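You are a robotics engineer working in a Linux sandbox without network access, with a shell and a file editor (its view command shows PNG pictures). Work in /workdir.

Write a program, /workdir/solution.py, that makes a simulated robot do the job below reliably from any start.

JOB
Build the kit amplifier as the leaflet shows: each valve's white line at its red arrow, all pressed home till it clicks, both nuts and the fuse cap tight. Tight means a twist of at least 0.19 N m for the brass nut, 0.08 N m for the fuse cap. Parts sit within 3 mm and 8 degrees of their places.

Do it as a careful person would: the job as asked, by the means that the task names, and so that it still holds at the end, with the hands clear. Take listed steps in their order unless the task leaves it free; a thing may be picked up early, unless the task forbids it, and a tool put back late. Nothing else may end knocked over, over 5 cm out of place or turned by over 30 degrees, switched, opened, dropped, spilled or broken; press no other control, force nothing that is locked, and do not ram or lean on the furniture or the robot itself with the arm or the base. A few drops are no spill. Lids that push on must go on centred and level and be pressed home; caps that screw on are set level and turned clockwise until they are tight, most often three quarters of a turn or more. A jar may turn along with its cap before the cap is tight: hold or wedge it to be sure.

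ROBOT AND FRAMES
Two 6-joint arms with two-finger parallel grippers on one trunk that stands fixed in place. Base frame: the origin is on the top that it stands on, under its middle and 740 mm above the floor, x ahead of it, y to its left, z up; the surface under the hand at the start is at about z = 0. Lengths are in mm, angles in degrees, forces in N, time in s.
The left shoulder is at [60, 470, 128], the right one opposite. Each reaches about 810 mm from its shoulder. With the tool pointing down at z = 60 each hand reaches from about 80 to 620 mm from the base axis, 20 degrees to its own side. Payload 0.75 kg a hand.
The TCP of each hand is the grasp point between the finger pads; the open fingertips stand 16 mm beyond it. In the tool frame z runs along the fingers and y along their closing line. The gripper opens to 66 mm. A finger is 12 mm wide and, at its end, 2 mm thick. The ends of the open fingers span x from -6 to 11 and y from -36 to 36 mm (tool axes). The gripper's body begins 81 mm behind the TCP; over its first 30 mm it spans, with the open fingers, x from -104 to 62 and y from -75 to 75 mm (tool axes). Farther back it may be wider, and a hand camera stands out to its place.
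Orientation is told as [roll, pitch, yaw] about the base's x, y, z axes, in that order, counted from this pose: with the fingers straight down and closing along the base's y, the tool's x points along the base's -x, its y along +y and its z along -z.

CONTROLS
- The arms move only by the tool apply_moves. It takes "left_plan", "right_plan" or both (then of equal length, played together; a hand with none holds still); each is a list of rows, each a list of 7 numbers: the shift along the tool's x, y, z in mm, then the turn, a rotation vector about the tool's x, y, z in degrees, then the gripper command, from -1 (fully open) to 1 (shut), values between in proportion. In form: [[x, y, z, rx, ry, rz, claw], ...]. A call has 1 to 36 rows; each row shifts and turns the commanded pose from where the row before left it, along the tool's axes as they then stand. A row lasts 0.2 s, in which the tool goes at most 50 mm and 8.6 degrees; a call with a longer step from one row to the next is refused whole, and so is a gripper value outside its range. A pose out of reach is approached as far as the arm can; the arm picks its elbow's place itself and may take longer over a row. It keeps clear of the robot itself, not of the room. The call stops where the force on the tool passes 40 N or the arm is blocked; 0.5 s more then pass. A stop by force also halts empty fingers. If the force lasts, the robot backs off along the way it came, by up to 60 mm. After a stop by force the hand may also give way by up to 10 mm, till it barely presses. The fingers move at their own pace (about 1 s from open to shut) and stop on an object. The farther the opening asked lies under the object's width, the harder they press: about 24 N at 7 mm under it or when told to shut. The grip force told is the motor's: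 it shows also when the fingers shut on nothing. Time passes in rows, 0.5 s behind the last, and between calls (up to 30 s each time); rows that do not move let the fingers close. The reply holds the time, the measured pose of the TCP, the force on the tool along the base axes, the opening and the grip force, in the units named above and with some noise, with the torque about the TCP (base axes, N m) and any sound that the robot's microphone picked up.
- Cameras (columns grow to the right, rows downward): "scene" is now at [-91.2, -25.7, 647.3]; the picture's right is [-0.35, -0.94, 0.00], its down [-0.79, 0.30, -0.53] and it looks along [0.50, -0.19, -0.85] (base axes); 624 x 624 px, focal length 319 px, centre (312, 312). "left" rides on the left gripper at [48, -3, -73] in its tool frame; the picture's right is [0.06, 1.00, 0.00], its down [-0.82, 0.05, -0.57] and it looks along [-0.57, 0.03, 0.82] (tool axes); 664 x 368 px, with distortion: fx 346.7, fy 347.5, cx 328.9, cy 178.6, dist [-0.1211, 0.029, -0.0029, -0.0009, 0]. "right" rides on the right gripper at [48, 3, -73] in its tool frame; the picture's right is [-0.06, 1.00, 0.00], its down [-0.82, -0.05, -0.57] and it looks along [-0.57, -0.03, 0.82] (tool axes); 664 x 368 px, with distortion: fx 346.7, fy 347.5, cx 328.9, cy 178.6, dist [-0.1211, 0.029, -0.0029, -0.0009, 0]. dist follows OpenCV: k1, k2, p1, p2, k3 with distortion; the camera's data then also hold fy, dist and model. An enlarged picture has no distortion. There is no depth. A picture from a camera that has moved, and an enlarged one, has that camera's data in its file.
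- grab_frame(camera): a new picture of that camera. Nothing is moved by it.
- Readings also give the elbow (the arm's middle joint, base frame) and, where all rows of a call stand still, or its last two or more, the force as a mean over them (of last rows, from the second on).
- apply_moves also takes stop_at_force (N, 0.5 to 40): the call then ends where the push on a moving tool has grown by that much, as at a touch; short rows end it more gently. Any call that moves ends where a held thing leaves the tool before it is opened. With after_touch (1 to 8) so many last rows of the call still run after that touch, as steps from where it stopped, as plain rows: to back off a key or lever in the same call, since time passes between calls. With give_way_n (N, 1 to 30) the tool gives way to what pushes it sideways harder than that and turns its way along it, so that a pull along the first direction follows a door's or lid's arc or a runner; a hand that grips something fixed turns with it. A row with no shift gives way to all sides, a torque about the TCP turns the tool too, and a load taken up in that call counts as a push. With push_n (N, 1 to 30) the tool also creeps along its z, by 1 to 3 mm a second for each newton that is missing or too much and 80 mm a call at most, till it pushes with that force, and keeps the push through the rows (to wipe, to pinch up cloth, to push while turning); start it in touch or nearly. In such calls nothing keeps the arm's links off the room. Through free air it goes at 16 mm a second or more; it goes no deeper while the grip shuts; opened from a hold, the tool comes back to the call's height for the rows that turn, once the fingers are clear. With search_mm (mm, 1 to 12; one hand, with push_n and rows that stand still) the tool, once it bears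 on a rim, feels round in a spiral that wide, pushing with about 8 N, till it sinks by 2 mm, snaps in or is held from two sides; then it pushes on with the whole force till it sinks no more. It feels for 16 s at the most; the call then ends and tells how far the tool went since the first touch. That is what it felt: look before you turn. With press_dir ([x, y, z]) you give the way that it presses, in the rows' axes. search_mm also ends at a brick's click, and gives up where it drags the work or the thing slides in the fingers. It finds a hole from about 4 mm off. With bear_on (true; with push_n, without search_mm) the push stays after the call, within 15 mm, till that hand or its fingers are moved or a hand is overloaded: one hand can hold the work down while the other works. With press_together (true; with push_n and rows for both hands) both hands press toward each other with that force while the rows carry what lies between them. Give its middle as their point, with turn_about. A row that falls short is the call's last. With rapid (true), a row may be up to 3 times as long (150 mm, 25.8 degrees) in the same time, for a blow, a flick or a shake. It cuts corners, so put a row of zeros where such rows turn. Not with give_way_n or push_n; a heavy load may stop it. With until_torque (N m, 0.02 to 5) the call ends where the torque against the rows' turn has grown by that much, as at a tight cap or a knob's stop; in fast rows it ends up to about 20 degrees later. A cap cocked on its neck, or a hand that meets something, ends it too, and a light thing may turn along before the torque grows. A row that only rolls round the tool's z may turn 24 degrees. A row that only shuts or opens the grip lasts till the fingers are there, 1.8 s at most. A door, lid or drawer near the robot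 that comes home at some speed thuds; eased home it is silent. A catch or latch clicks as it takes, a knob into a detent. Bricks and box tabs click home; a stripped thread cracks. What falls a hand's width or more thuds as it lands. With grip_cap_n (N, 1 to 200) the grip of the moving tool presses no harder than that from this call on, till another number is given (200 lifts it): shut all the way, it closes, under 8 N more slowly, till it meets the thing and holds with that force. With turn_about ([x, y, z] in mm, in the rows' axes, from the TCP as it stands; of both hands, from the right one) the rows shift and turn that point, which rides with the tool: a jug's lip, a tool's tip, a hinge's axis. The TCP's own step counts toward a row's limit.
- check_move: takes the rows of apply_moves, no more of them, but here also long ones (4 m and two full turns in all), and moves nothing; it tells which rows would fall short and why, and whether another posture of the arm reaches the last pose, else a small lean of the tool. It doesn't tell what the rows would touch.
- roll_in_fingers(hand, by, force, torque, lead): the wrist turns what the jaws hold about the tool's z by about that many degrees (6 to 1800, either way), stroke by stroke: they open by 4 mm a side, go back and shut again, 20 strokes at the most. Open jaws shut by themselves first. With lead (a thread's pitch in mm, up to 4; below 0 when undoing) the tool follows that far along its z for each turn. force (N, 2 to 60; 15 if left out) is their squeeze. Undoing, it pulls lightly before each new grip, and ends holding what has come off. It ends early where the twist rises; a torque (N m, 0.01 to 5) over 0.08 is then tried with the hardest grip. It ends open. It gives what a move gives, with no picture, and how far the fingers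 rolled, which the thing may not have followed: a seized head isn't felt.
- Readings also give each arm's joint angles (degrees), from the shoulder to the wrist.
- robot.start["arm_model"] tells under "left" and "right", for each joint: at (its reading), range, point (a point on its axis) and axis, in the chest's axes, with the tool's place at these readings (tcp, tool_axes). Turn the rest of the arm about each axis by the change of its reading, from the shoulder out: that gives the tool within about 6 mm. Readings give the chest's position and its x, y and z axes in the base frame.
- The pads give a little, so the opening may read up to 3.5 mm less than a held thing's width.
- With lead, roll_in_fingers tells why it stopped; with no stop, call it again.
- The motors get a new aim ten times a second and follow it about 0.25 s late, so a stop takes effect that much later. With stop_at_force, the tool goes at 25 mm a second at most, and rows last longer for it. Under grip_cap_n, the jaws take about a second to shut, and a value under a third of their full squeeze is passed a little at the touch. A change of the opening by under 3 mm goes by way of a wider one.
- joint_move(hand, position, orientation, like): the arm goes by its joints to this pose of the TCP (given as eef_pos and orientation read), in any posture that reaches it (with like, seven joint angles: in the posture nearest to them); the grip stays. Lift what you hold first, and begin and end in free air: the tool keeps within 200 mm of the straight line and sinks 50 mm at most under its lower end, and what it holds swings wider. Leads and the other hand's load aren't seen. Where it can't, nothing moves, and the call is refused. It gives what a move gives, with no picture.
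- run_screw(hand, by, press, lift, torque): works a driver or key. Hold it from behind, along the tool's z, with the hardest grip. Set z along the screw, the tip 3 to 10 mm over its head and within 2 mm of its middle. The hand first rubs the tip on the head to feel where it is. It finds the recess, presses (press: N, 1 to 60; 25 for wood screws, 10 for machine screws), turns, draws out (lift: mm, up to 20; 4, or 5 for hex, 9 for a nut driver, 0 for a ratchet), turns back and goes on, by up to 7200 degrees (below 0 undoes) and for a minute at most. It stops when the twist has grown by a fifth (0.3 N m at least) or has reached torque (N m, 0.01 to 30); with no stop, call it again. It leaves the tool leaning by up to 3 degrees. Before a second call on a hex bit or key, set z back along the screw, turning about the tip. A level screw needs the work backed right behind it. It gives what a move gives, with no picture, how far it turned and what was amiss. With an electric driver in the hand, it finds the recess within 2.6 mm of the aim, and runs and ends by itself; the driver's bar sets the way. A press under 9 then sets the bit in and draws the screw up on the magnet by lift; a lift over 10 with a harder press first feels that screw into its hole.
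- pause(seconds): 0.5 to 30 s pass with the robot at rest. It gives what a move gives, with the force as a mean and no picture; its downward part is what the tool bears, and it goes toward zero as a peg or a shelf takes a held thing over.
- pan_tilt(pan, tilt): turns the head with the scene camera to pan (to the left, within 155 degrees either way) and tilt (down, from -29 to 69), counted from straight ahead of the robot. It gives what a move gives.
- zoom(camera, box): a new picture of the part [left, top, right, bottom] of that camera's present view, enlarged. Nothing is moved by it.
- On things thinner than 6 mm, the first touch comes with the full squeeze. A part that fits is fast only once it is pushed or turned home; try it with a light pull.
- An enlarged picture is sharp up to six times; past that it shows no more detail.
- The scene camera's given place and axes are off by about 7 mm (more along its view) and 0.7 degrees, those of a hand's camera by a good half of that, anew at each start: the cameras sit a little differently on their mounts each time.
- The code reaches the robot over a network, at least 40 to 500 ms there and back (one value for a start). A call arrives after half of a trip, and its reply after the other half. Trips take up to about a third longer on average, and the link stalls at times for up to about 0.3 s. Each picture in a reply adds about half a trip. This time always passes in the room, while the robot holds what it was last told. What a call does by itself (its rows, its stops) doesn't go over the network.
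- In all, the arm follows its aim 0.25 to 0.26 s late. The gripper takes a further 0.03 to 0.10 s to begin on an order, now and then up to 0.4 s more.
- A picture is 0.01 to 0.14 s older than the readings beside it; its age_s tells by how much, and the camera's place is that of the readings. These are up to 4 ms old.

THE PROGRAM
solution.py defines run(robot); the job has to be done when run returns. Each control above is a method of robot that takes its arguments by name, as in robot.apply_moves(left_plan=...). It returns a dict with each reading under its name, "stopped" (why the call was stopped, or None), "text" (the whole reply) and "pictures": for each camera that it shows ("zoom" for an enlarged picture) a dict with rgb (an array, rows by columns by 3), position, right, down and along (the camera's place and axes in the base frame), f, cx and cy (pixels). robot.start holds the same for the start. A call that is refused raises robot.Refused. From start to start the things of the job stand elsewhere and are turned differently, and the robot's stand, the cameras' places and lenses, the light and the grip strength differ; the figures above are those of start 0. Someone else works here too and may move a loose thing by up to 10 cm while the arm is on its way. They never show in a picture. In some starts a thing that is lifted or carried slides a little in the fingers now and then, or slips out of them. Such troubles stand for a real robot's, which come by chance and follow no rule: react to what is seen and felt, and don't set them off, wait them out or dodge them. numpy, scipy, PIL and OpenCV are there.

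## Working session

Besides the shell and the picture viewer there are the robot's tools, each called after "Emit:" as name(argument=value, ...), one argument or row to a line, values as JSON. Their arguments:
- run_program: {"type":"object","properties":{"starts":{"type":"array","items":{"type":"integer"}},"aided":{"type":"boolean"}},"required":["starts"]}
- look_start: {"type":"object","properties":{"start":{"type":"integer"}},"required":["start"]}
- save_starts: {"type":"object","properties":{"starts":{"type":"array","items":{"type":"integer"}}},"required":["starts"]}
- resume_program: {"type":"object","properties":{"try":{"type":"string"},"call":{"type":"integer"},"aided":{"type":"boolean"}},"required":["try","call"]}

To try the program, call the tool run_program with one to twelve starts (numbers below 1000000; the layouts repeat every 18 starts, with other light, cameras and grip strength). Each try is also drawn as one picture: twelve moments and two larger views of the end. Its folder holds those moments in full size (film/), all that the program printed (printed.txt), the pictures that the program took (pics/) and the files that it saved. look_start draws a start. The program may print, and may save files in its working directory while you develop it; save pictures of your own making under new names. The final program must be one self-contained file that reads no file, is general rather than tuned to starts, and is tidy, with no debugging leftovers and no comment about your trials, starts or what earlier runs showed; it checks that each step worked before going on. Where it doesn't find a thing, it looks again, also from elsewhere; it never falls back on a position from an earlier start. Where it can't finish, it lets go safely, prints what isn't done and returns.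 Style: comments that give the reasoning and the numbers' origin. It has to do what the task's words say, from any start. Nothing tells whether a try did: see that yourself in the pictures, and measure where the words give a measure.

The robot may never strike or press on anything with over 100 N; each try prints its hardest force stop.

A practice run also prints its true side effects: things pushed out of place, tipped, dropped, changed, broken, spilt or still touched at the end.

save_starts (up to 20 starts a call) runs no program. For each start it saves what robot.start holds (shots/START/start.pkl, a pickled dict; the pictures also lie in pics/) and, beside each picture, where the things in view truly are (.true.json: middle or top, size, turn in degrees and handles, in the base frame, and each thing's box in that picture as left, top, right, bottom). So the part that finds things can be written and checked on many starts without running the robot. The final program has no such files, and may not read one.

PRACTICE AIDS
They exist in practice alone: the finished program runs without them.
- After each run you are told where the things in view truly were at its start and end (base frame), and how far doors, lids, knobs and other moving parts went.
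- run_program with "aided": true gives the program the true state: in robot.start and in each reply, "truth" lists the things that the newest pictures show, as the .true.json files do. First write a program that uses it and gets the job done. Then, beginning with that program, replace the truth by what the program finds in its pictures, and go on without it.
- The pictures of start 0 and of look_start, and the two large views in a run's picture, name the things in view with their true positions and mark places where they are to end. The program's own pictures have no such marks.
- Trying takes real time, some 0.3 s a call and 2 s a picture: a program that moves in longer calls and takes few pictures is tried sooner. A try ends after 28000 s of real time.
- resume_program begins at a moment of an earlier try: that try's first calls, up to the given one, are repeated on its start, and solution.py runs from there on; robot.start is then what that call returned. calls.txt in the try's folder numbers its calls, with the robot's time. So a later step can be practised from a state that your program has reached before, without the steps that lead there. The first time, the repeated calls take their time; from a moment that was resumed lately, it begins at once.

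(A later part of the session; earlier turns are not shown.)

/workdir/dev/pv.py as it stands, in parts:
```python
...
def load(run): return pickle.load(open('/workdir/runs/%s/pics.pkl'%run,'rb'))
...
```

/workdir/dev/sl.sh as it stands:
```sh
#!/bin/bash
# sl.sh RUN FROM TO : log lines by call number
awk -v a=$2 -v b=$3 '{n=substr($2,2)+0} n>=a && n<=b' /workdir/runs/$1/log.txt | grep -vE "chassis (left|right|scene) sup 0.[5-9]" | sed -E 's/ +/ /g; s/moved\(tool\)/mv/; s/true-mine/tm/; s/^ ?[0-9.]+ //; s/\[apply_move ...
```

Emit:
run_program(
  starts=[126,127,133,135,137,139,140,141,142,143],
  aided=true,
)

```text
start 126: the program ran to its end; ended at 1813 s after 1061 calls; force stops 0; side effects: none; picture: runs/025_start126/film.png
truly, at the start (base frame, mm): amplifier chassis middle [218.0, -177.0, 54.0], turned 2.0 degrees; output transformer middle [380.0, 12.0, 22.0], turned -87.0 degrees; output transformer middle [463.0, 97.0, 22.0], turned 137.0 degrees; fuse middle [310.0, -571.0, 20.0], turned -90.0 degrees; brass nut middle [249.0, -5.0, 7.0], turned 37.0 degrees; brass nut middle [121.0, 102.0, 7.0], turned 0.0 degrees; plug-in capacitor middle [493.0, 181.0, 29.0], turned -6.0 degrees; plug-in capacitor middle [156.0, -23.0, 29.0], turned -178.0 degrees; rectifier valve middle [435.0, -365.0, 51.0], turned 53.0 degrees; small valve middle [306.0, -335.0, 29.0], turned 123.0 degrees; small valve middle [358.0, -515.0, 19.0], turned -20.0 degrees; valve shield middle [363.0, -315.0, 24.0], turned 83.0 degrees; valve shield middle [176.0, -310.0, 24.0], turned 86.0 degrees; power valve middle [451.0, -423.0, 48.0], turned 0.0 degrees; power valve middle [517.0, -609.0, 48.0], turned 44.0 degrees; fuse cap middle [207.0, -534.0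, 15.0], turned -130.0 degrees
truly, at the end (base frame, mm): amplifier chassis middle [218.0, -177.0, 54.0], turned 2.0 degrees; output transformer middle [329.0, -115.0, 72.0], turned 111.0 degrees; output transformer middle [103.0, -123.0, 72.0], turned 91.0 degrees; brass nut middle [329.0, -115.0, 100.0], turned -170.0 degrees; brass nut middle [103.0, -123.0, 100.0], turned -88.0 degrees; plug-in capacitor middle [163.0, -118.0, 80.0], turned -63.0 degrees; plug-in capacitor middle [269.0, -113.0, 80.0], turned 25.0 degrees; rectifier valve middle [216.0, -121.0, 102.0], turned 1.0 degrees; small valve middle [183.0, -186.0, 80.0], turned 0.0 degrees; small valve middle [253.0, -184.0, 80.0], turned 1.0 degrees; valve shield middle [183.0, -186.0, 74.0], turned 175.0 degrees; valve shield middle [253.0, -184.0, 74.0], turned -52.0 degrees; power valve middle [118.0, -192.0, 99.0], turned 2.0 degrees; power valve middle [318.0, -186.0, 99.0], turned 2.0 degrees; fuse cap middle [339.0, -242.0, 78.0], turned -178.0 degrees; pointer knob middle [419.0, 211.0, 10.0], turned -23.0 degrees
transformer: the transformer is not where it was seen
fuse cap: the fuse cap is not at its place
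fuse cap: the fuse cap is not where it was seen
fuse cap: the fuse cap is not where it was seen
fuse cap: the fuse cap is not where it was seen
fuse cap: the fuse cap is not where it was seen
fuse cap: the fuse cap is not where it was seen
fuse cap: the fuse cap is not where it was seen
fuse cap: the fuse cap is not where it was seen
fuse cap: the fuse cap is not where it was seen
fuse cap: the fuse cap is not where it was seen
fuse cap: the fuse cap is not where it was seen
fuse cap: the fuse cap is not where it was seen
Not done: fuse cap
Not done: lamp lens
Not done: pointer knob
real 3969 cpu 353 sim 1813 calls 1061 began 05:31 rss 535

start 127: the program ran to its end; ended at 1763 s after 980 calls; force stops 0; side effects: none; picture: runs/025_start127/film.png
truly, at the start (base frame, mm): amplifier chassis middle [215.0, -124.0, 54.0], turned -79.0 degrees; output transformer middle [374.0, 290.0, 22.0], turned 96.0 degrees; output transformer middle [444.0, 17.0, 22.0], turned -101.0 degrees; brass nut middle [129.0, 82.0, 7.0], turned -86.0 degrees; brass nut middle [140.0, 129.0, 7.0], turned 63.0 degrees; plug-in capacitor middle [447.0, 134.0, 29.0], turned -46.0 degrees; plug-in capacitor middle [518.0, 143.0, 29.0], turned 120.0 degrees; rectifier valve middle [479.0, -404.0, 18.0], turned 107.0 degrees; small valve middle [279.0, -357.0, 29.0], turned -63.0 degrees; small valve middle [310.0, -405.0, 37.0], turned -60.0 degrees; valve shield middle [405.0, -135.0, 24.0], turned -105.0 degrees; valve shield middle [332.0, -569.0, 24.0], turned 45.0 degrees; power valve middle [388.0, -244.0, 48.0], turned -3.0 degrees; power valve middle [395.0, -471.0, 53.0], turned -125.0 degrees; fuse cap middle [201.0, -396.0, 15.0], turned -47.0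 degrees; pointer knob middle [375.0, 102.0, 10.0], turned -44.0 degrees
truly, at the end (base frame, mm): amplifier chassis middle [215.0, -124.0, 54.0], turned -79.0 degrees; output transformer middle [251.0, -2.0, 72.0], turned 159.0 degrees; output transformer middle [293.0, -223.0, 72.0], turned 27.0 degrees; fuse middle [170.0, -249.0, 70.0], turned -98.0 degrees; brass nut middle [293.0, -224.0, 100.0], turned 21.0 degrees; brass nut middle [251.0, -2.0, 100.0], turned -78.0 degrees; plug-in capacitor middle [286.0, -164.0, 80.0], turned 5.0 degrees; plug-in capacitor middle [266.0, -60.0, 80.0], turned 76.0 degrees; rectifier valve middle [270.0, -113.0, 102.0], turned -79.0 degrees; small valve middle [201.0, -91.0, 80.0], turned -79.0 degrees; small valve middle [214.0, -160.0, 80.0], turned -80.0 degrees; valve shield middle [214.0, -160.0, 74.0], turned -146.0 degrees; valve shield middle [201.0, -91.0, 74.0], turned -100.0 degrees; power valve middle [185.0, -28.0, 99.0], turned -80.0 degrees; power valve middle [222.0, -224.0, 99.0], turned -80.0 degrees; fuse cap middle [170.0, -250.0, 75.0], turned 3.0 degrees
real 3658 cpu 173 sim 1763 calls 980 began 05:31 rss 381

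start 133: the program ran to its end; ended at 1947 s after 1183 calls; force stops 0; side effects: none; picture: runs/025_start133/film.png
truly, at the start (base frame, mm): amplifier chassis middle [303.0, -8.0, 54.0], turned -90.0 degrees; output transformer middle [93.0, 88.0, 22.0], turned 91.0 degrees; output transformer middle [512.0, 348.0, 22.0], turned -40.0 degrees; fuse middle [310.0, -371.0, 20.0], turned -90.0 degrees; brass nut middle [54.0, 147.0, 7.0], turned -82.0 degrees; brass nut middle [205.0, 210.0, 7.0], turned 98.0 degrees; plug-in capacitor middle [117.0, 9.0, 29.0], turned -94.0 degrees; plug-in capacitor middle [227.0, 386.0, 29.0], turned 114.0 degrees; rectifier valve middle [525.0, -282.0, 51.0], turned -23.0 degrees; small valve middle [285.0, -205.0, 29.0], turned 179.0 degrees; small valve middle [357.0, -267.0, 19.0], turned -4.0 degrees; valve shield middle [206.0, -451.0, 24.0], turned 43.0 degrees; valve shield middle [449.0, -127.0, 24.0], turned 16.0 degrees; power valve middle [455.0, -229.0, 48.0], turned 177.0 degrees; power valve middle [395.0, -371.0, 53.0], turned -125.0 degrees; fuse cap middle [217.0, -332.0, 15.0], turned -54.0 degrees
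truly, at the end (base frame, mm): amplifier chassis middle [303.0, -8.0, 54.0], turned -90.0 degrees; output transformer middle [362.0, -121.0, 72.0], turned 111.0 degrees; output transformer middle [362.0, 104.0, 72.0], turned -39.0 degrees; brass nut middle [361.0, -121.0, 100.0], turned -91.0 degrees; brass nut middle [362.0, 105.0, 100.0], turned -77.0 degrees; plug-in capacitor middle [365.0, -61.0, 80.0], turned 45.0 degrees; plug-in capacitor middle [366.0, 45.0, 80.0], turned -15.0 degrees; rectifier valve middle [359.0, -8.0, 102.0], turned -92.0 degrees; small valve middle [295.0, -43.0, 80.0], turned -89.0 degrees; small valve middle [296.0, 27.0, 80.0], turned -90.0 degrees; valve shield middle [296.0, 27.0, 74.0], turned -46.0 degrees; valve shield middle [295.0, -43.0, 74.0], turned -24.0 degrees; power valve middle [292.0, 92.0, 99.0], turned -90.0 degrees; power valve middle [291.0, -108.0, 99.0], turned -91.0 degrees; fuse cap middle [235.0, -123.0, 75.0], turned -125.0 degrees; pointer knob middle [237.0, -38.0, 63.0], turned -87.0 degrees
real 4153 cpu 165 sim 1946 calls 1183 began 05:30 rss 380

start 135: the program ran to its end; ended at 1889 s after 1128 calls; force stops 0; side effects: none; picture: runs/025_start135/film.png
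truly, at the start (base frame, mm): amplifier chassis middle [310.0, -70.0, 54.0], turned -90.0 degrees; output transformer middle [37.0, 200.0, 22.0], turned -52.0 degrees; output transformer middle [170.0, -100.0, 22.0], turned -1.0 degrees; fuse middle [310.0, -421.0, 20.0], turned -90.0 degrees; brass nut middle [81.0, -3.0, 7.0], turned -164.0 degrees; brass nut middle [374.0, 163.0, 7.0], turned 66.0 degrees; plug-in capacitor middle [460.0, 50.0, 29.0], turned -106.0 degrees; plug-in capacitor middle [457.0, -164.0, 29.0], turned -48.0 degrees; rectifier valve middle [528.0, -367.0, 51.0], turned 146.0 degrees; small valve middle [310.0, -289.0, 37.0], turned -110.0 degrees; small valve middle [310.0, -355.0, 37.0], turned -60.0 degrees; valve shield middle [455.0, -286.0, 24.0], turned 53.0 degrees; valve shield middle [422.0, -504.0, 24.0], turned 82.0 degrees; power valve middle [357.0, -277.0, 48.0], turned 129.0 degrees; power valve middle [473.0, -471.0, 48.0], turned -9.0 degrees; fuse cap middle [197.0, -424.0, 15.0], turned 117.0 degrees
truly, at the end (base frame, mm): amplifier chassis middle [310.0, -70.0, 54.0], turned -90.0 degrees; output transformer middle [368.0, 43.0, 72.0], turned -171.0 degrees; output transformer middle [368.0, -182.0, 72.0], turned -59.0 degrees; brass nut middle [368.0, -183.0, 100.0], turned -75.0 degrees; brass nut middle [368.0, 43.0, 100.0], turned 129.0 degrees; plug-in capacitor middle [372.0, -18.0, 81.0], turned -125.0 degrees; plug-in capacitor middle [372.0, -123.0, 81.0], turned -38.0 degrees; rectifier valve middle [366.0, -70.0, 102.0], turned -89.0 degrees; small valve middle [302.0, -105.0, 80.0], turned -89.0 degrees; small valve middle [302.0, -35.0, 80.0], turned -90.0 degrees; valve shield middle [302.0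, -35.0, 74.0], turned -84.0 degrees; valve shield middle [302.0, -105.0, 74.0], turned 91.0 degrees; power valve middle [298.0, 30.0, 99.0], turned -90.0 degrees; power valve middle [298.0, -170.0, 99.0], turned -89.0 degrees; fuse cap middle [242.0, -185.0, 76.0], turned 137.0 degrees; pointer knob middle [244.0, -40.0, 63.0], turned -91.0 degrees
transformer: the transformer is not where it was seen
fuse: dropped on purpose
real 3960 cpu 179 sim 1889 calls 1128 began 05:30 rss 492

start 137: the program ran to its end; ended at 1639 s after 962 calls; force stops 0; side effects: none; picture: runs/025_start137/film.png
truly, at the start (base frame, mm): amplifier chassis middle [211.0, -126.0, 54.0], turned 86.0 degrees; output transformer middle [409.0, 33.0, 22.0], turned -64.0 degrees; output transformer middle [393.0, 125.0, 22.0], turned -128.0 degrees; fuse middle [310.0, -471.0, 20.0], turned -90.0 degrees; brass nut middle [70.0, 78.0, 7.0], turned 91.0 degrees; brass nut middle [118.0, 84.0, 7.0], turned 149.0 degrees; plug-in capacitor middle [113.0, 230.0, 29.0], turned 74.0 degrees; plug-in capacitor middle [334.0, 303.0, 29.0], turned 43.0 degrees; rectifier valve middle [395.0, -405.0, 57.0], turned -75.0 degrees; small valve middle [253.0, -333.0, 29.0], turned 68.0 degrees; small valve middle [349.0, -447.0, 10.0], turned -161.0 degrees; valve shield middle [366.0, -200.0, 24.0], turned -133.0 degrees; valve shield middle [433.0, -238.0, 24.0], turned -70.0 degrees; power valve middle [395.0, -339.0, 53.0], turned -65.0 degrees; power valve middle [565.0, -407.0, 48.0], turned -93.0 degrees; fuse cap middle [135.0, -575.0, 15.0], turned 28.0 degrees
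truly, at the end (base frame, mm): amplifier chassis middle [211.0, -126.0, 54.0], turned 86.0 degrees; output transformer middle [145.0, -234.0, 72.0], turned -49.0 degrees; output transformer middle [162.0, -9.0, 72.0], turned 127.0 degrees; fuse middle [287.0, -16.0, 70.0], turned 58.0 degrees; brass nut middle [145.0, -234.0, 100.0], turned 85.0 degrees; brass nut middle [162.0, -9.0, 100.0], turned 133.0 degrees; plug-in capacitor middle [145.0, -174.0, 81.0], turned 109.0 degrees; plug-in capacitor middle [152.0, -67.0, 81.0], turned -168.0 degrees; rectifier valve middle [155.0, -122.0, 102.0], turned 86.0 degrees; small valve middle [222.0, -91.0, 80.0], turned 88.0 degrees; small valve middle [216.0, -161.0, 80.0], turned 86.0 degrees; valve shield middle [216.0, -161.0, 74.0], turned -157.0 degrees; valve shield middle [222.0, -91.0, 74.0], turned 105.0 degrees; power valve middle [216.0, -226.0, 99.0], turned 85.0 degrees; power valve middle [231.0, -27.0, 99.0], turned 86.0 degrees; fuse cap middle [135.0, -575.0, 15.0], turned 28.0 degrees
capacitor: the capacitor stands askew
fuse cap: the fuse cap is not where it was seen
fuse cap: the fuse cap is not where it was seen
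fuse cap: the fuse cap is not where it was seen
fuse cap: the fuse cap is not where it was seen
fuse cap: the fuse cap is not where it was seen
fuse cap: the fuse cap is not where it was seen
fuse cap: the fuse cap is not where it was seen
fuse cap: the fuse cap is not where it was seen
fuse cap: the fuse cap is not where it was seen
fuse cap: the fuse cap is not where it was seen
fuse cap: the fuse cap is not where it was seen
fuse cap: the fuse cap is not where it was seen
Not done: fuse cap
Not done: lamp lens
Not done: pointer knob
real 3602 cpu 326 sim 1639 calls 962 began 05:31 rss 517

start 139: the program ran to its end; ended at 2160 s after 1215 calls; force stops 0; side effects: none; picture: runs/025_start139/film.png
truly, at the start (base frame, mm): amplifier chassis middle [297.0, -33.0, 54.0], turned -87.0 degrees; output transformer middle [445.0, 49.0, 22.0], turned -88.0 degrees; output transformer middle [263.0, 360.0, 22.0], turned 131.0 degrees; fuse middle [310.0, -371.0, 20.0], turned -90.0 degrees; brass nut middle [217.0, 182.0, 7.0], turned 82.0 degrees; brass nut middle [21.0, 191.0, 7.0], turned 67.0 degrees; plug-in capacitor middle [99.0, 13.0, 29.0], turned 29.0 degrees; plug-in capacitor middle [392.0, 246.0, 29.0], turned 142.0 degrees; rectifier valve middle [475.0, -280.0, 51.0], turned 38.0 degrees; small valve middle [310.0, -239.0, 37.0], turned -110.0 degrees; small valve middle [235.0, -317.0, 29.0], turned 117.0 degrees; valve shield middle [84.0, -205.0, 24.0], turned 20.0 degrees; valve shield middle [148.0, -119.0, 24.0], turned -60.0 degrees; power valve middle [457.0, -192.0, 48.0], turned -70.0 degrees; power valve middle [536.0, -384.0, 48.0], turned 126.0 degrees; fuse cap middle [256.0, -397.0, 15.0], turned -94.0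 degrees
truly, at the end (base frame, mm): amplifier chassis middle [297.0, -33.0, 54.0], turned -87.0 degrees; output transformer middle [361.0, -142.0, 72.0], turned 12.0 degrees; output transformer middle [350.0, 82.0, 72.0], turned -27.0 degrees; brass nut middle [350.0, 83.0, 100.0], turned -78.0 degrees; brass nut middle [361.0, -143.0, 100.0], turned -29.0 degrees; plug-in capacitor middle [362.0, -83.0, 80.0], turned 31.0 degrees; plug-in capacitor middle [357.0, 22.0, 80.0], turned 50.0 degrees; rectifier valve middle [353.0, -30.0, 102.0], turned -87.0 degrees; small valve middle [291.0, -68.0, 80.0], turned -87.0 degrees; small valve middle [287.0, 2.0, 80.0], turned -87.0 degrees; valve shield middle [291.0, -68.0, 74.0], turned -58.0 degrees; valve shield middle [287.0, 2.0, 74.0], turned 93.0 degrees; power valve middle [290.0, -133.0, 99.0], turned -88.0 degrees; power valve middle [280.0, 66.0, 99.0], turned -87.0 degrees; fuse cap middle [235.0, -151.0, 75.0], turned -105.0 degrees; pointer knob middle [230.0, -6.0, 63.0], turned -89.0 degrees
transformer: stopped in row 9 (left hand): the held thing left the tool; the commanded pose is now the measured one
capacitor: stopped in row 19 (left hand): the held thing left the tool; the commanded pose is now the measured one
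capacitor: the capacitor stands askew
real 4289 cpu 231 sim 2159 calls 1215 began 05:31 rss 510

start 140: the program ran to its end; ended at 1790 s after 1127 calls; force stops 0; side effects: none; picture: runs/025_start140/film.png
truly, at the start (base frame, mm): amplifier chassis middle [310.0, -70.0, 54.0], turned -90.0 degrees; output transformer middle [123.0, -109.0, 22.0], turned 43.0 degrees; output transformer middle [414.0, 222.0, 22.0], turned -45.0 degrees; brass nut middle [109.0, -19.0, 7.0], turned 168.0 degrees; brass nut middle [186.0, 162.0, 7.0], turned -63.0 degrees; plug-in capacitor middle [120.0, 116.0, 29.0], turned -69.0 degrees; plug-in capacitor middle [92.0, 175.0, 29.0], turned -84.0 degrees; rectifier valve middle [546.0, -289.0, 51.0], turned 102.0 degrees; small valve middle [310.0, -289.0, 37.0], turned -110.0 degrees; small valve middle [310.0, -355.0, 37.0], turned -60.0 degrees; valve shield middle [230.0, -522.0, 24.0], turned -7.0 degrees; valve shield middle [168.0, -329.0, 24.0], turned -151.0 degrees; power valve middle [359.0, -272.0, 48.0], turned -117.0 degrees; power valve middle [466.0, -480.0, 48.0], turned 115.0 degrees; fuse cap middle [173.0, -413.0, 15.0], turned 48.0 degrees; pointer knob middle [212.0, 231.0, 10.0], turned -84.0 degrees
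truly, at the end (base frame, mm): amplifier chassis middle [310.0, -70.0, 54.0], turned -90.0 degrees; output transformer middle [369.0, -182.0, 72.0], turned 165.0 degrees; output transformer middle [368.0, 43.0, 72.0], turned -165.0 degrees; brass nut middle [368.0, -183.0, 100.0], turned -119.0 degrees; brass nut middle [368.0, 43.0, 100.0], turned 109.0 degrees; plug-in capacitor middle [372.0, -123.0, 80.0], turned -20.0 degrees; plug-in capacitor middle [373.0, -18.0, 80.0], turned -53.0 degrees; rectifier valve middle [366.0, -70.0, 102.0], turned -90.0 degrees; small valve middle [302.0, -105.0, 80.0], turned -90.0 degrees; small valve middle [302.0, -35.0, 80.0], turned -90.0 degrees; valve shield middle [302.0, -35.0, 74.0], turned -71.0 degrees; valve shield middle [302.0, -105.0, 74.0], turned 10.0 degrees; power valve middle [298.0, -170.0, 99.0], turned -90.0 degrees; power valve middle [298.0, 30.0, 99.0], turned -91.0 degrees; fuse cap middle [242.0, -185.0, 75.0], turned 65.0 degrees; pointer knob middle [244.0, -100.0, 63.0], turned -96.0 degrees
brass nut: stopped in row 7 (left hand): the held thing left the tool; the commanded pose is now the measured one
real 3836 cpu 136 sim 1790 calls 1127 began 05:30 rss 487

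start 141: the program ran to its end; ended at 2080 s after 1208 calls; force stops 0; side effects: none; picture: runs/025_start141/film.png
truly, at the start (base frame, mm): amplifier chassis middle [320.0, -4.0, 54.0], turned -90.0 degrees; output transformer middle [136.0, 78.0, 22.0], turned 140.0 degrees; output transformer middle [426.0, 244.0, 22.0], turned 45.0 degrees; fuse middle [310.0, -371.0, 20.0], turned -90.0 degrees; brass nut middle [220.0, 204.0, 7.0], turned -95.0 degrees; brass nut middle [81.0, 251.0, 7.0], turned -87.0 degrees; plug-in capacitor middle [462.0, -69.0, 29.0], turned -168.0 degrees; plug-in capacitor middle [57.0, 304.0, 29.0], turned -31.0 degrees; rectifier valve middle [481.0, -298.0, 18.0], turned 95.0 degrees; small valve middle [164.0, -138.0, 29.0], turned 64.0 degrees; small valve middle [256.0, -378.0, 11.0], turned 102.0 degrees; valve shield middle [236.0, -414.0, 24.0], turned -140.0 degrees; valve shield middle [122.0, -209.0, 24.0], turned 18.0 degrees; power valve middle [395.0, -239.0, 53.0], turned -65.0 degrees; power valve middle [446.0, -420.0, 48.0], turned -164.0 degrees; fuse cap middle [44.0, -314.0, 15.0], turned -151.0 degrees
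truly, at the end (base frame, mm): amplifier chassis middle [320.0, -4.0, 54.0], turned -90.0 degrees; output transformer middle [379.0, -116.0, 72.0], turned 156.0 degrees; output transformer middle [377.0, 109.0, 72.0], turned 63.0 degrees; brass nut middle [378.0, -116.0, 100.0], turned 179.0 degrees; brass nut middle [377.0, 110.0, 100.0], turned -74.0 degrees; plug-in capacitor middle [382.0, -57.0, 80.0], turned 114.0 degrees; plug-in capacitor middle [381.0, 50.0, 80.0], turned 61.0 degrees; rectifier valve middle [376.0, -3.0, 102.0], turned -90.0 degrees; small valve middle [312.0, -39.0, 80.0], turned -90.0 degrees; small valve middle [311.0, 31.0, 80.0], turned -89.0 degrees; valve shield middle [311.0, 31.0, 74.0], turned 40.0 degrees; valve shield middle [312.0, -39.0, 74.0], turned 99.0 degrees; power valve middle [308.0, -104.0, 99.0], turned -90.0 degrees; power valve middle [307.0, 96.0, 99.0], turned -89.0 degrees; fuse cap middle [252.0, -119.0, 75.0], turned -41.0 degrees; pointer knob middle [253.0, 26.0, 63.0], turned -94.0 degrees
transformer: the transformer is not where it was seen
capacitor: the capacitor stands askew
real 4234 cpu 231 sim 2080 calls 1208 began 05:31 rss 516

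start 142: the program ran to its end; ended at 1993 s after 1118 calls; force stops 0; side effects: none; picture: runs/025_start142/film.png
truly, at the start (base frame, mm): amplifier chassis middle [259.0, -37.0, 54.0], turned -2.0 degrees; output transformer middle [290.0, 350.0, 22.0], turned -149.0 degrees; output transformer middle [97.0, 230.0, 22.0], turned 165.0 degrees; fuse middle [310.0, -371.0, 20.0], turned -90.0 degrees; brass nut middle [244.0, 114.0, 7.0], turned -109.0 degrees; brass nut middle [202.0, 181.0, 7.0], turned -60.0 degrees; plug-in capacitor middle [435.0, 165.0, 29.0], turned -17.0 degrees; plug-in capacitor middle [363.0, 416.0, 29.0], turned -169.0 degrees; rectifier valve middle [395.0, -305.0, 57.0], turned -75.0 degrees; small valve middle [194.0, -223.0, 29.0], turned -49.0 degrees; small valve middle [286.0, -180.0, 29.0], turned 83.0 degrees; valve shield middle [88.0, -288.0, 24.0], turned -125.0 degrees; valve shield middle [206.0, -496.0, 24.0], turned 7.0 degrees; power valve middle [352.0, -181.0, 48.0], turned -24.0 degrees; power valve middle [475.0, -354.0, 48.0], turned -24.0 degrees; fuse cap middle [273.0, -453.0, 15.0], turned 178.0 degrees
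truly, at the end (base frame, mm): amplifier chassis middle [259.0, -38.0, 54.0], turned -2.0 degrees; output transformer middle [375.0, 15.0, 72.0], turned 26.0 degrees; output transformer middle [149.0, 24.0, 72.0], turned 124.0 degrees; brass nut middle [374.0, 16.0, 100.0], turned -52.0 degrees; brass nut middle [148.0, 25.0, 100.0], turned -133.0 degrees; plug-in capacitor middle [208.0, 27.0, 80.0], turned -119.0 degrees; plug-in capacitor middle [315.0, 23.0, 81.0], turned 59.0 degrees; rectifier valve middle [261.0, 18.0, 102.0], turned -3.0 degrees; small valve middle [294.0, -47.0, 80.0], turned -3.0 degrees; small valve middle [224.0, -44.0, 80.0], turned -2.0 degrees; valve shield middle [294.0, -47.0, 74.0], turned 173.0 degrees; valve shield middle [224.0, -44.0, 74.0], turned 25.0 degrees; power valve middle [359.0, -54.0, 99.0], turned -2.0 degrees; power valve middle [159.0, -46.0, 99.0], turned -2.0 degrees; fuse cap middle [371.0, -110.0, 75.0], turned -125.0 degrees; pointer knob middle [286.0, -105.0, 63.0], turned -5.0 degrees
brass nut: the brass nut is not where it was seen
fuse: dropped on purpose
fuse: the fuse is not where it was seen
fuse: the fuse is not where it was seen
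real 4013 cpu 207 sim 1992 calls 1118 began 05:31 rss 491

start 143: the program did not end by itself; ended at 1412 s after 563 calls; force stops 0; side effects: ak transformer0 is still touched; picture: runs/025_start143/film.png
truly, at the start (base frame, mm): amplifier chassis middle [296.0, -81.0, 54.0], turned 5.0 degrees; output transformer middle [257.0, 123.0, 22.0], turned 92.0 degrees; output transformer middle [419.0, 107.0, 22.0], turned 138.0 degrees; fuse middle [310.0, -371.0, 20.0], turned -90.0 degrees; brass nut middle [113.0, 83.0, 7.0], turned 107.0 degrees; brass nut middle [190.0, 72.0, 7.0], turned -51.0 degrees; plug-in capacitor middle [245.0, 290.0, 29.0], turned -62.0 degrees; plug-in capacitor middle [330.0, 78.0, 29.0], turned -63.0 degrees; rectifier valve middle [434.0, -306.0, 51.0], turned 174.0 degrees; small valve middle [310.0, -239.0, 37.0], turned -110.0 degrees; small valve middle [310.0, -305.0, 37.0], turned -60.0 degrees; valve shield middle [167.0, -271.0, 24.0], turned -62.0 degrees; valve shield middle [259.0, -277.0, 24.0], turned 79.0 degrees; power valve middle [493.0, -344.0, 48.0], turned 7.0 degrees; power valve middle [355.0, -394.0, 48.0], turned 102.0 degrees; fuse cap middle [259.0, -410.0, 15.0], turned -80.0 degrees
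truly, at the end (base frame, mm): amplifier chassis middle [296.0, -82.0, 54.0], turned 6.0 degrees; output transformer middle [176.0, -34.0, 114.0], turned 110.0 degrees; fuse middle [310.0, -371.0, 20.0], turned -90.0 degrees; brass nut middle [113.0, 83.0, 7.0], turned 107.0 degrees; brass nut middle [190.0, 72.0, 7.0], turned -51.0 degrees; plug-in capacitor middle [245.0, 290.0, 29.0], turned -62.0 degrees; plug-in capacitor middle [330.0, 78.0, 29.0], turned -63.0 degrees; rectifier valve middle [434.0, -306.0, 51.0], turned 174.0 degrees; small valve middle [310.0, -239.0, 37.0], turned -110.0 degrees; small valve middle [310.0, -305.0, 37.0], turned -60.0 degrees; valve shield middle [167.0, -271.0, 24.0], turned -62.0 degrees; valve shield middle [259.0, -277.0, 24.0], turned 79.0 degrees; power valve middle [493.0, -344.0, 48.0], turned 7.0 degrees; power valve middle [355.0, -394.0, 48.0], turned 102.0 degrees; fuse cap middle [259.0, -410.0, 15.0], turned -80.0 degrees; pointer knob middle [346.0, 150.0, 10.0], turned -115.0 degrees
transformer: stopped in row 1 (left hand): the held thing left the tool; the commanded pose is now the measured one
transformer: the transformer does not go home
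transformer: the transformer does not go home
transformer: the transformer does not go home
transformer: the transformer does not go home
transformer: stopped in row 10 (left hand): the held thing left the tool; the commanded pose is now the measured one
transformer: the transformer does not go home
transformer: the transformer does not go home
```

```bash
cd /workdir; ls runs/025_start143; tail -5 runs/025_start143/calls.txt | cut -c1-300; dev/sl.sh 025_start143 38 190 170
```

```text
calls.txt
film
film.png
log.txt
pics
printed.txt
solution.py
state125.pkl
state190.pkl
state257.pkl
state333.pkl
state391.pkl
state459.pkl
state527.pkl
state58.pkl
559 1403.1 s zoom
560 1404.1 s grab_frame
561 1405.9 s apply_moves
562 1408.3 s apply_moves
563 1412.3 s apply_moves
#39 missing [] racks 3 leaflets 2 fallen [] min score 0.56
#39 PICK transformer left at [422.9 106.8 22. ] lean 0 tilt 0 open 66.0 score 0.86
#41 look locate 0.72 mv [-1.6 0.5 -0.1] turn 0.0 w 66.1 tm [-1.5 0.3 -0. ] yaw 139 tilt 0 z [0.0, 44.0]
#51 MOUNT transformer [-113. 58.]
#53 look check_hold 0.28 mv [-6.3 -1.2 -0. ] turn 0.4 w 55.2 tm [ 5.4 -3.3 -19.6] yaw 129 tilt 41 z [83.0, 160.0]
#53 hold [-0. -1.4 -2.8 0.1 -8.9 0. ] tm [ 9.4 -4.8 -22.5] yaw 130 tilt 41 z [83.0, 160.0]
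#58  the held thing left the tool
#58 TROUBLE  the held thing left the tool; the commanded pose is now the measured one ['follow', 'settle', 'dip', 'dip', 'insert']
#58 RECOVER
#61 SURVEY
#72 missing [] racks 3 leaflets 2 fallen [] min score 0.56
#72 PICK transformer left at [261. 122.3 22. ] lean 0 tilt 0 open 66.0 score 0.88
#74 look locate 0.75 mv [-0.7 0.4 -0.1] turn 0.0 w 65.8 tm [-1.3 -0. -0. ] yaw 93 tilt 0 z [0.0, 44.0]
#87 MOUNT transformer [-113. 58.]
#89 look check_hold 0.79 mv [ 0.3 -0.1 -0.5] turn 0.7 w 51.7 tm [ 0.2 -0.6 -0.6] yaw 92 tilt 0 z [122.0, 166.0]
#89 hold [ 0.5 -0.1 -0.5 -0.1 -0.7 0. ] tm [ 0.2 -0.6 -0.6] yaw 92 tilt 0 z [122.0, 166.0]
#98 dip(8) -2.3 miss [0.7 0.4] [ 0.7 0.3 55.7 -0.2 0.3 0.4] F [0.9, -6.8, -2.4] [0.12, -0.03, 0.04] w 51.7 
#99 nudge 2.2 [ 0.2 0.9 50.3 0.5 0.9 0.4] F [-2.8, 9.3, -7.9] [-0.05, -0.07, 0.01] w 51.7 
#100 lower -2 [ 2.4 0.1 34.3 -1.7 -1.6 0.1] F [-2.4, 12.0, 23.4] [0.47, 0.06, 0.02] w 51.6 
#101 press 6 [ 2.2 0.2 34.5 -1. -1. 0.1] F [-3.71, 15.78, 8.88] [-0.13, -0.11, -0.04] w 51.6 unsynced
#102 went: [0.1, 0.8, -0.1]
#102 press 8 {'search_mm': 5} [ 2.5 0.5 34.5 -1.8 -1.7 1.1] F [0.12, 0.84, 6.51] [-0.12, -0.2, 0.19] w 51.6 unsynced
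#102 inserted False [] tool lean 2
#103 lower 68 F [-2.6, 11.0, -8.1] [-0.05, -0.09, -0.02] w 51.6 unsynced
#105 look check_hold 0.46 mv [ 1. -0.1 0. ] turn 0.4 w 51.6 tm [-1.9 -0.5 7.6] yaw 90 tilt 4 z [133.0, 181.0]
#105 hold [ 1.1 -0.1 0. 0. -0.4 -0. ] tm [-1.9 -0.5 7.6] yaw 90 tilt 4 z [133.0, 181.0]
#109 dip(3) -4.1 miss [ 0.3 -0.3] [ 0.2 0.5 53.9 0.8 0.3 0. ] F [-0.6, 3.9, -6.2] [0.04, -0.04, 0.0] w 51.6 
#110 lower -2 [ 2. 0. 32.4 -1.7 -1.7 0.3] F [-3.5, 14.4, 21.0] [0.5, 0.04, -0.04] w 51.6 
#111 press 6 [ 1.8 0.2 32.6 -1. -1.1 0.2] F [-3.81, 16.28, 8.92] [-0.15, -0.1, -0.04] w 51.6 unsynced
#112 went: [0.3, 0.8, -0.1]
#112 press 8 {'search_mm': 5} [ 2. 0.5 32.5 -1.8 -1.5 1.4] F [0.27, 0.88, 6.4] [-0.21, -0.17, 0.13] w 51.6 unsynced
#112 inserted False [] tool lean 2
#113 lower 68 F [0.5, 2.8, -7.1] [-0.03, -0.07, -0.02] w 51.6 unsynced
#115 look check_hold 0.44 mv [-0.5 0.1 0. ] turn 0.1 w 51.6 tm [-2.8 0. 9.2] yaw 90 tilt 4 z [130.0, 177.0]
#115 hold [-0.5 0.1 0. 0. -0. 0. ] tm [-2.8 0. 9.2] yaw 90 tilt 4 z [130.0, 177.0]
#120 dip(4) -5.1 miss [0.4 0.5] [-0.1 2. 52.9 1.2 0.6 0.2] F [-1.5, 7.3, -7.3] [-0.06, -0.11, -0.02] w 51.6 
#121 lower -2 [ 2.5 0.4 32.4 -1.8 -1.6 0.1] F [-0.3, 6.7, 22.8] [0.71, 0.12, -0.05] w 51.6 
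#122 press 6 [ 2.3 0.5 32.6 -1.2 -1.1 0.1] F [-2.55, 12.68, 8.14] [-0.16, -0.1, -0.01] w 51.6 unsynced
#123 went: [0.2, 0.5, 0.1]
#123 press 8 {'search_mm': 5} [ 2.5 1.1 32.6 -1.2 -1.6 1.1] F [-0.18, 2.2, 6.32] [-0.15, -0.17, 0.13] w 51.6 unsynced
#123 inserted False [] tool lean 1
#124 lower 68 F [1.4, -7.2, -2.2] [0.1, -0.07, -0.04] w 51.6 unsynced
#125 TROUBLE the transformer does not go home ['mount', 'dropping', 'deliver', 'advance', 'build']
#125 RECOVER
#126 SET DOWN [ 75. 175. 0.]
#128 look check_hold 0.44 mv [0.1 0. 0. ] turn 0.5 w 51.6 tm [ 1.9 0.3 10.5] yaw 89 tilt 4 z [26.0, 74.0]
#129 hold [ 0.2 -0. 0. -0.1 -0.5 -0. ] tm [ 1.9 0.3 10.5] yaw 89 tilt 4 z [26.0, 74.0]
#131 dip(2) -2.3 miss [-0.6 0.2] F [0.7, -1.8, -3.0] [0.04, -0.04, -0.03] w 51.6 
#133 SURVEY
#144 missing [] racks 3 leaflets 2 fallen [] min score 0.56
#144 PICK transformer left at [ 74.3 175.2 22. ] lean 0 tilt 0 open 66.0 score 0.88
#146 look locate 0.87 mv [ 1.4 1.5 -0.1] turn 0.0 w 65.9 tm [-1.4 -1.5 -0.1] yaw 90 tilt 0 z [0.0, 44.0]
#151 MOUNT transformer [-113. 58.]
#153 look check_hold 0.77 mv [ 0.7 -0.1 0.3] turn 0.3 w 55.2 tm [ 0.3 -1.8 -0.6] yaw 90 tilt 0 z [123.0, 167.0]
#153 hold [ 0.7 -0.1 0.3 -0.2 -0.3 -0. ] tm [ 0.3 -1.8 -0.6] yaw 90 tilt 0 z [123.0, 167.0]
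#160 dip(6) -8.0 miss [-0.6 0.3] [-1. 0.4 50. 0.5 1.1 0.3] F [1.2, -6.4, -4.3] [0.01, -0.03, 0.0] w 55.2 
#161 lower -2 [ 2.7 2. 30. -0.6 -2.2 0.6] F [-1.1, 6.5, 21.3] [0.58, 0.1, 0.02] w 51.4 
#162 press 6 [ 2.5 2. 30.2 -0.3 -1.4 0.6] F [-2.38, 12.19, 7.54] [-0.14, -0.06, 0.08] w 51.4 unsynced
#163 went: [0.0, 0.3, 0.0]
#163 press 8 {'search_mm': 5} [ 2.4 2.4 30.2 -0. -1.8 1.1] F [0.21, 2.73, 6.39] [-0.18, -0.2, 0.17] w 51.4 unsynced
#163 inserted False [] tool lean 2
#164 lower 68 F [2.2, -8.3, -3.2] [0.03, 0.09, -0.04] w 51.4 unsynced
#166 look check_hold 0.45 mv [0.3 0. 0.1] turn 0.7 w 51.4 tm [-2.6 -0.4 12.6] yaw 75 tilt 4 z [128.0, 176.0]
#166 hold [ 0.4 -0. 0.1 -0.2 -0.7 -0. ] tm [-2.6 -0.4 12.6] yaw 75 tilt 4 z [128.0, 176.0]
#173 dip(6) -6.4 miss [0.6 0.3] [-1.1 1.1 51.6 0.9 1.2 0.2] F [-0.5, 1.4, -6.2] [-0.08, -0.07, 0.05] w 51.4 
#174 lower -2 [ 2.5 1.4 30. -0.5 -2. 0.1] F [-0.8, 7.5, 21.3] [0.61, 0.05, -0.09] w 51.4 
#175 press 6 [ 2.4 1.5 30.1 -0.2 -1.5 0.1] F [-2.61, 12.55, 7.86] [-0.14, -0.08, -0.08] w 51.4 unsynced
#176 went: [0.3, 0.9, -0.3]
#176 press 8 {'search_mm': 5} [ 2.5 2. 29.9 -0.4 -2.6 1.6] F [0.2, 2.12, 6.26] [-0.15, -0.27, 0.1] w 51.4 unsynced
#176 inserted False [] tool lean 2
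#177 lower 68 F [-0.4, 2.3, -5.3] [0.05, 0.07, -0.04] w 51.4 unsynced
#179 look check_hold 0.45 mv [ 1.2 -0.1 0.1] turn 0.1 w 51.4 tm [-2. -0.2 12.5] yaw 75 tilt 3 z [130.0, 178.0]
#179 hold [ 0.4 -0. 0. -0.1 -0.6 -0. ] tm [-2.8 0.1 12.5] yaw 75 tilt 3 z [130.0, 178.0]
#185 dip(5) -5.3 miss [0.5 0.5] [-1.5 1.2 52.7 0.7 1.2 0.1] F [-0.7, 1.6, -6.3] [0.03, -0.06, -0.01] w 51.4 
#186 lower -2 [ 1.9 1.6 29.9 -0.5 -1.9 0.3] F [-1.0, 11.8, 19.9] [0.23, 0.01, -0.1] w 51.4 
#187 press 6 [ 1.7 1.6 30.1 -0.2 -1.2 0.3] F [-2.82, 15.05, 7.42] [-0.16, -0.11, -0.1] w 51.4 unsynced
#188 went: [0.2, 0.8, -0.1]
#188 press 8 {'search_mm': 5} [ 1.7 2.1 29.7 -0.3 -2.1 2.4] F [0.8, 1.15, 6.54] [-0.18, -0.11, 0.13] w 51.4 unsynced
#188 inserted False [] tool lean 2
#189 lower 68 F [0.8, -1.5, -4.3] [0.04, 0.05, -0.02] w 51.4 unsynced
#190 TROUBLE the transformer does not go home ['mount', 'dropping', 'deliver', 'advance', 'build']
#190 RECOVER
```

```bash
cd /workdir; ls runs/025_start143/pics | head -80 | tr '\n' ' '; python3 - <<'EOF'
import sys; sys.path[:0]=['/workdir/dev','/workdir/tmp']
import pickle, numpy as np
np.set_printoptions(precision=1,suppress=True)
for n in (58,125):
    st=pickle.load(open('/workdir/runs/025_start143/state%d.pkl'%n,'rb'))
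    print(n,[(k,p[:3,3],p[:3,2].round(2),m) for k,p,m,_ in st['parts'] if k==0])
EOF
grep -n "TROUBLE\|PICK\|MOUNT\|missing" runs/025_start143/log.txt | cut -c1-150; tail -3 runs/025_start143/log.txt | cut -c1-200; dmesg 2>/dev/null | tail -3; free -m
```

```text
000_left.json 000_left.png 000_right.json 000_right.png 000_scene.json 000_scene.png 008_scene.json 008_scene.png 009_zoom.json 009_zoom.png 012_left.json 012_left.png 015_left.json 015_left.png 018_left.json 018_left.png 021_left.json 021_left.png 023_left.json 023_left.png 027_right.json 027_right.png 030_right.json 030_right.png 033_right.json 033_right.png 036_right.json 036_right.png 038_right.json 038_right.png 041_scene.json 041_scene.png 042_zoom.json 042_zoom.png 043_zoom.json 043_zoom.png 044_zoom.json 044_zoom.png 045_zoom.json 045_zoom.png 046_zoom.json 046_zoom.png 048_zoom.json 048_zoom.png 049_zoom.json 049_zoom.png 050_zoom.json 050_zoom.png 051_zoom.json 051_zoom.png 054_zoom.json 054_zoom.png 068_zoom.json 068_zoom.png 069_left.json 069_left.png 080_scene.json 080_scene.png 081_zoom.json 081_zoom.png 082_zoom.json 082_zoom.png 083_zoom.json 083_zoom.png 084_zoom.json 084_zoom.png 085_zoom.json 085_zoom.png 086_zoom.json 086_zoom.png 087_zoom.json 087_zoom.png 088_zoom.json 088_zoom.png 089_zoom.json 089_zoom.png 092_zoom.json 092_zoom.png 109_zoom.json 109_zoom.png 58 [(0, array([261. , 122.3,   0. ]), array([ 0., -0.,  1.]), False), (0, array([424.1, 108. ,   0.1]), array([0., 0., 1.]), False)]
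125 [(0, array([261.7, 122.7,   0.1]), array([0., 0., 1.]), False), (0, array([216.7, -56.4,  50. ]), array([0., 0., 1.]), False)]
14:  74.3 #39    missing [] racks 3 leaflets 2 fallen [] min score 0.56
15:  74.3 #39 PICK transformer left at [422.9 106.8  22. ] lean 0 tilt 0 open 66.0 score 0.86
17: 128.7 #51 MOUNT transformer [-113.   58.]
22: 140.4 #58 TROUBLE stopped in row 1 (left hand): the held thing left the tool; the commanded pose is now the measured one ['follow', 'settle', 'dip
26: 150.8 #72    missing [] racks 3 leaflets 2 fallen [] min score 0.56
27: 150.8 #72 PICK transformer left at [261.  122.3  22. ] lean 0 tilt 0 open 66.0 score 0.88
29: 202.9 #87 MOUNT transformer [-113.   58.]
61: 318.6 #125 TROUBLE the transformer does not go home ['mount', 'dropping', 'deliver', 'advance', 'build']
69: 346.2 #144    missing [] racks 3 leaflets 2 fallen [] min score 0.56
70: 346.2 #144 PICK transformer left at [ 74.3 175.2  22. ] lean 0 tilt 0 open 66.0 score 0.88
72: 371.5 #151 MOUNT transformer [-113.   58.]
103: 489.0 #190 TROUBLE the transformer does not go home ['mount', 'dropping', 'deliver', 'advance', 'build']
111: 513.5 #209    missing [] racks 3 leaflets 2 fallen [] min score 0.56
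112: 513.5 #209 PICK transformer left at [523.2 265.7  22. ] lean 0 tilt 0 open 66.0 score 0.88
114: 540.2 #217 MOUNT transformer [-113.   58.]
146: 655.0 #257 TROUBLE the transformer does not go home ['mount', 'dropping', 'deliver', 'advance', 'build']
154: 686.8 #277    missing [] racks 3 leaflets 2 fallen [] min score 0.56
155: 686.8 #277 PICK transformer left at [ 73.8 238.1  22. ] lean 0 tilt 12 open 66.0 score 0.88
157: 720.2 #288 MOUNT transformer [-113.   58.]
189: 846.8 #333 TROUBLE the transformer does not go home ['mount', 'dropping', 'deliver', 'advance', 'build']
197: 871.1 #352    missing [] racks 3 leaflets 2 fallen [] min score 0.56
198: 871.1 #352 PICK transformer left at [ 43.3 113.6  22. ] lean 0 tilt 12 open 66.0 score 0.88
200: 903.0 #360 MOUNT transformer [-113.   58.]
218: 964.5 #381 PICK transformer left at [135.  238.5  22. ] lean 0 tilt 0 open 66.0 score 0.88
220: 981.8 #390 MOUNT transformer [-113.   58.]
222: 984.6 #391 TROUBLE stopped in row 10 (left hand): the held thing left the tool; the commanded pose is now the measured one ['follow', 'travel', '
226: 996.2 #405    missing [] racks 3 leaflets 2 fallen [] min score 0.56
227: 996.2 #405 PICK transformer left at [172.3 243.1  22. ] lean 0 tilt 12 open 66.0 score 0.89
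229:1027.5 #412 MOUNT transformer [-113.   58.]
260:1156.6 #459 TROUBLE the transformer does not go home ['mount', 'dropping', 'deliver', 'advance', 'build']
268:1177.5 #478    missing [] racks 3 leaflets 2 fallen [] min score 0.56
269:1177.5 #478 PICK transformer left at [163.9 144.9  22. ] lean 0 tilt 12 open 66.0 score 0.89
271:1211.8 #486 MOUNT transformer [-113.   58.]
302:1334.6 #527 TROUBLE the transformer does not go home ['mount', 'dropping', 'deliver', 'advance', 'build']
310:1364.3 #547    missing [] racks 3 leaflets 2 fallen [] min score 0.56
311:1364.3 #547 PICK transformer left at [ 45.3 117.3  22. ] lean 0 tilt 0 open 66.0 score 0.89
313:1396.8 #557 MOUNT transformer [-113.   58.]
1402.8 #559    hold [ 0.1 -0.2 -0.1 -0.2 -0.4 -0. ] true-mine [ 0.8 -0.3 -0.7] yaw 114 tilt 0 z [119.0, 163.0]
1402.8 #560    chassis left sup 0.84 hits 215 [-0.8  0.5  0.7  0.  -0.   0.1]  (False,) False
1408.3 #562      dip(2) -6.8 miss [ 0.1 -0.3] [-0.  -0.2 51.2  0.7  0.5  0.1] F [-1.3, 5.9, -7.2] [-0.04, -0.04, 0.05] w 51.8 
               total        used        free      shared  buff/cache   available
Mem:            3987         385        3478          13         354        3601
Swap:              0           0           0
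```

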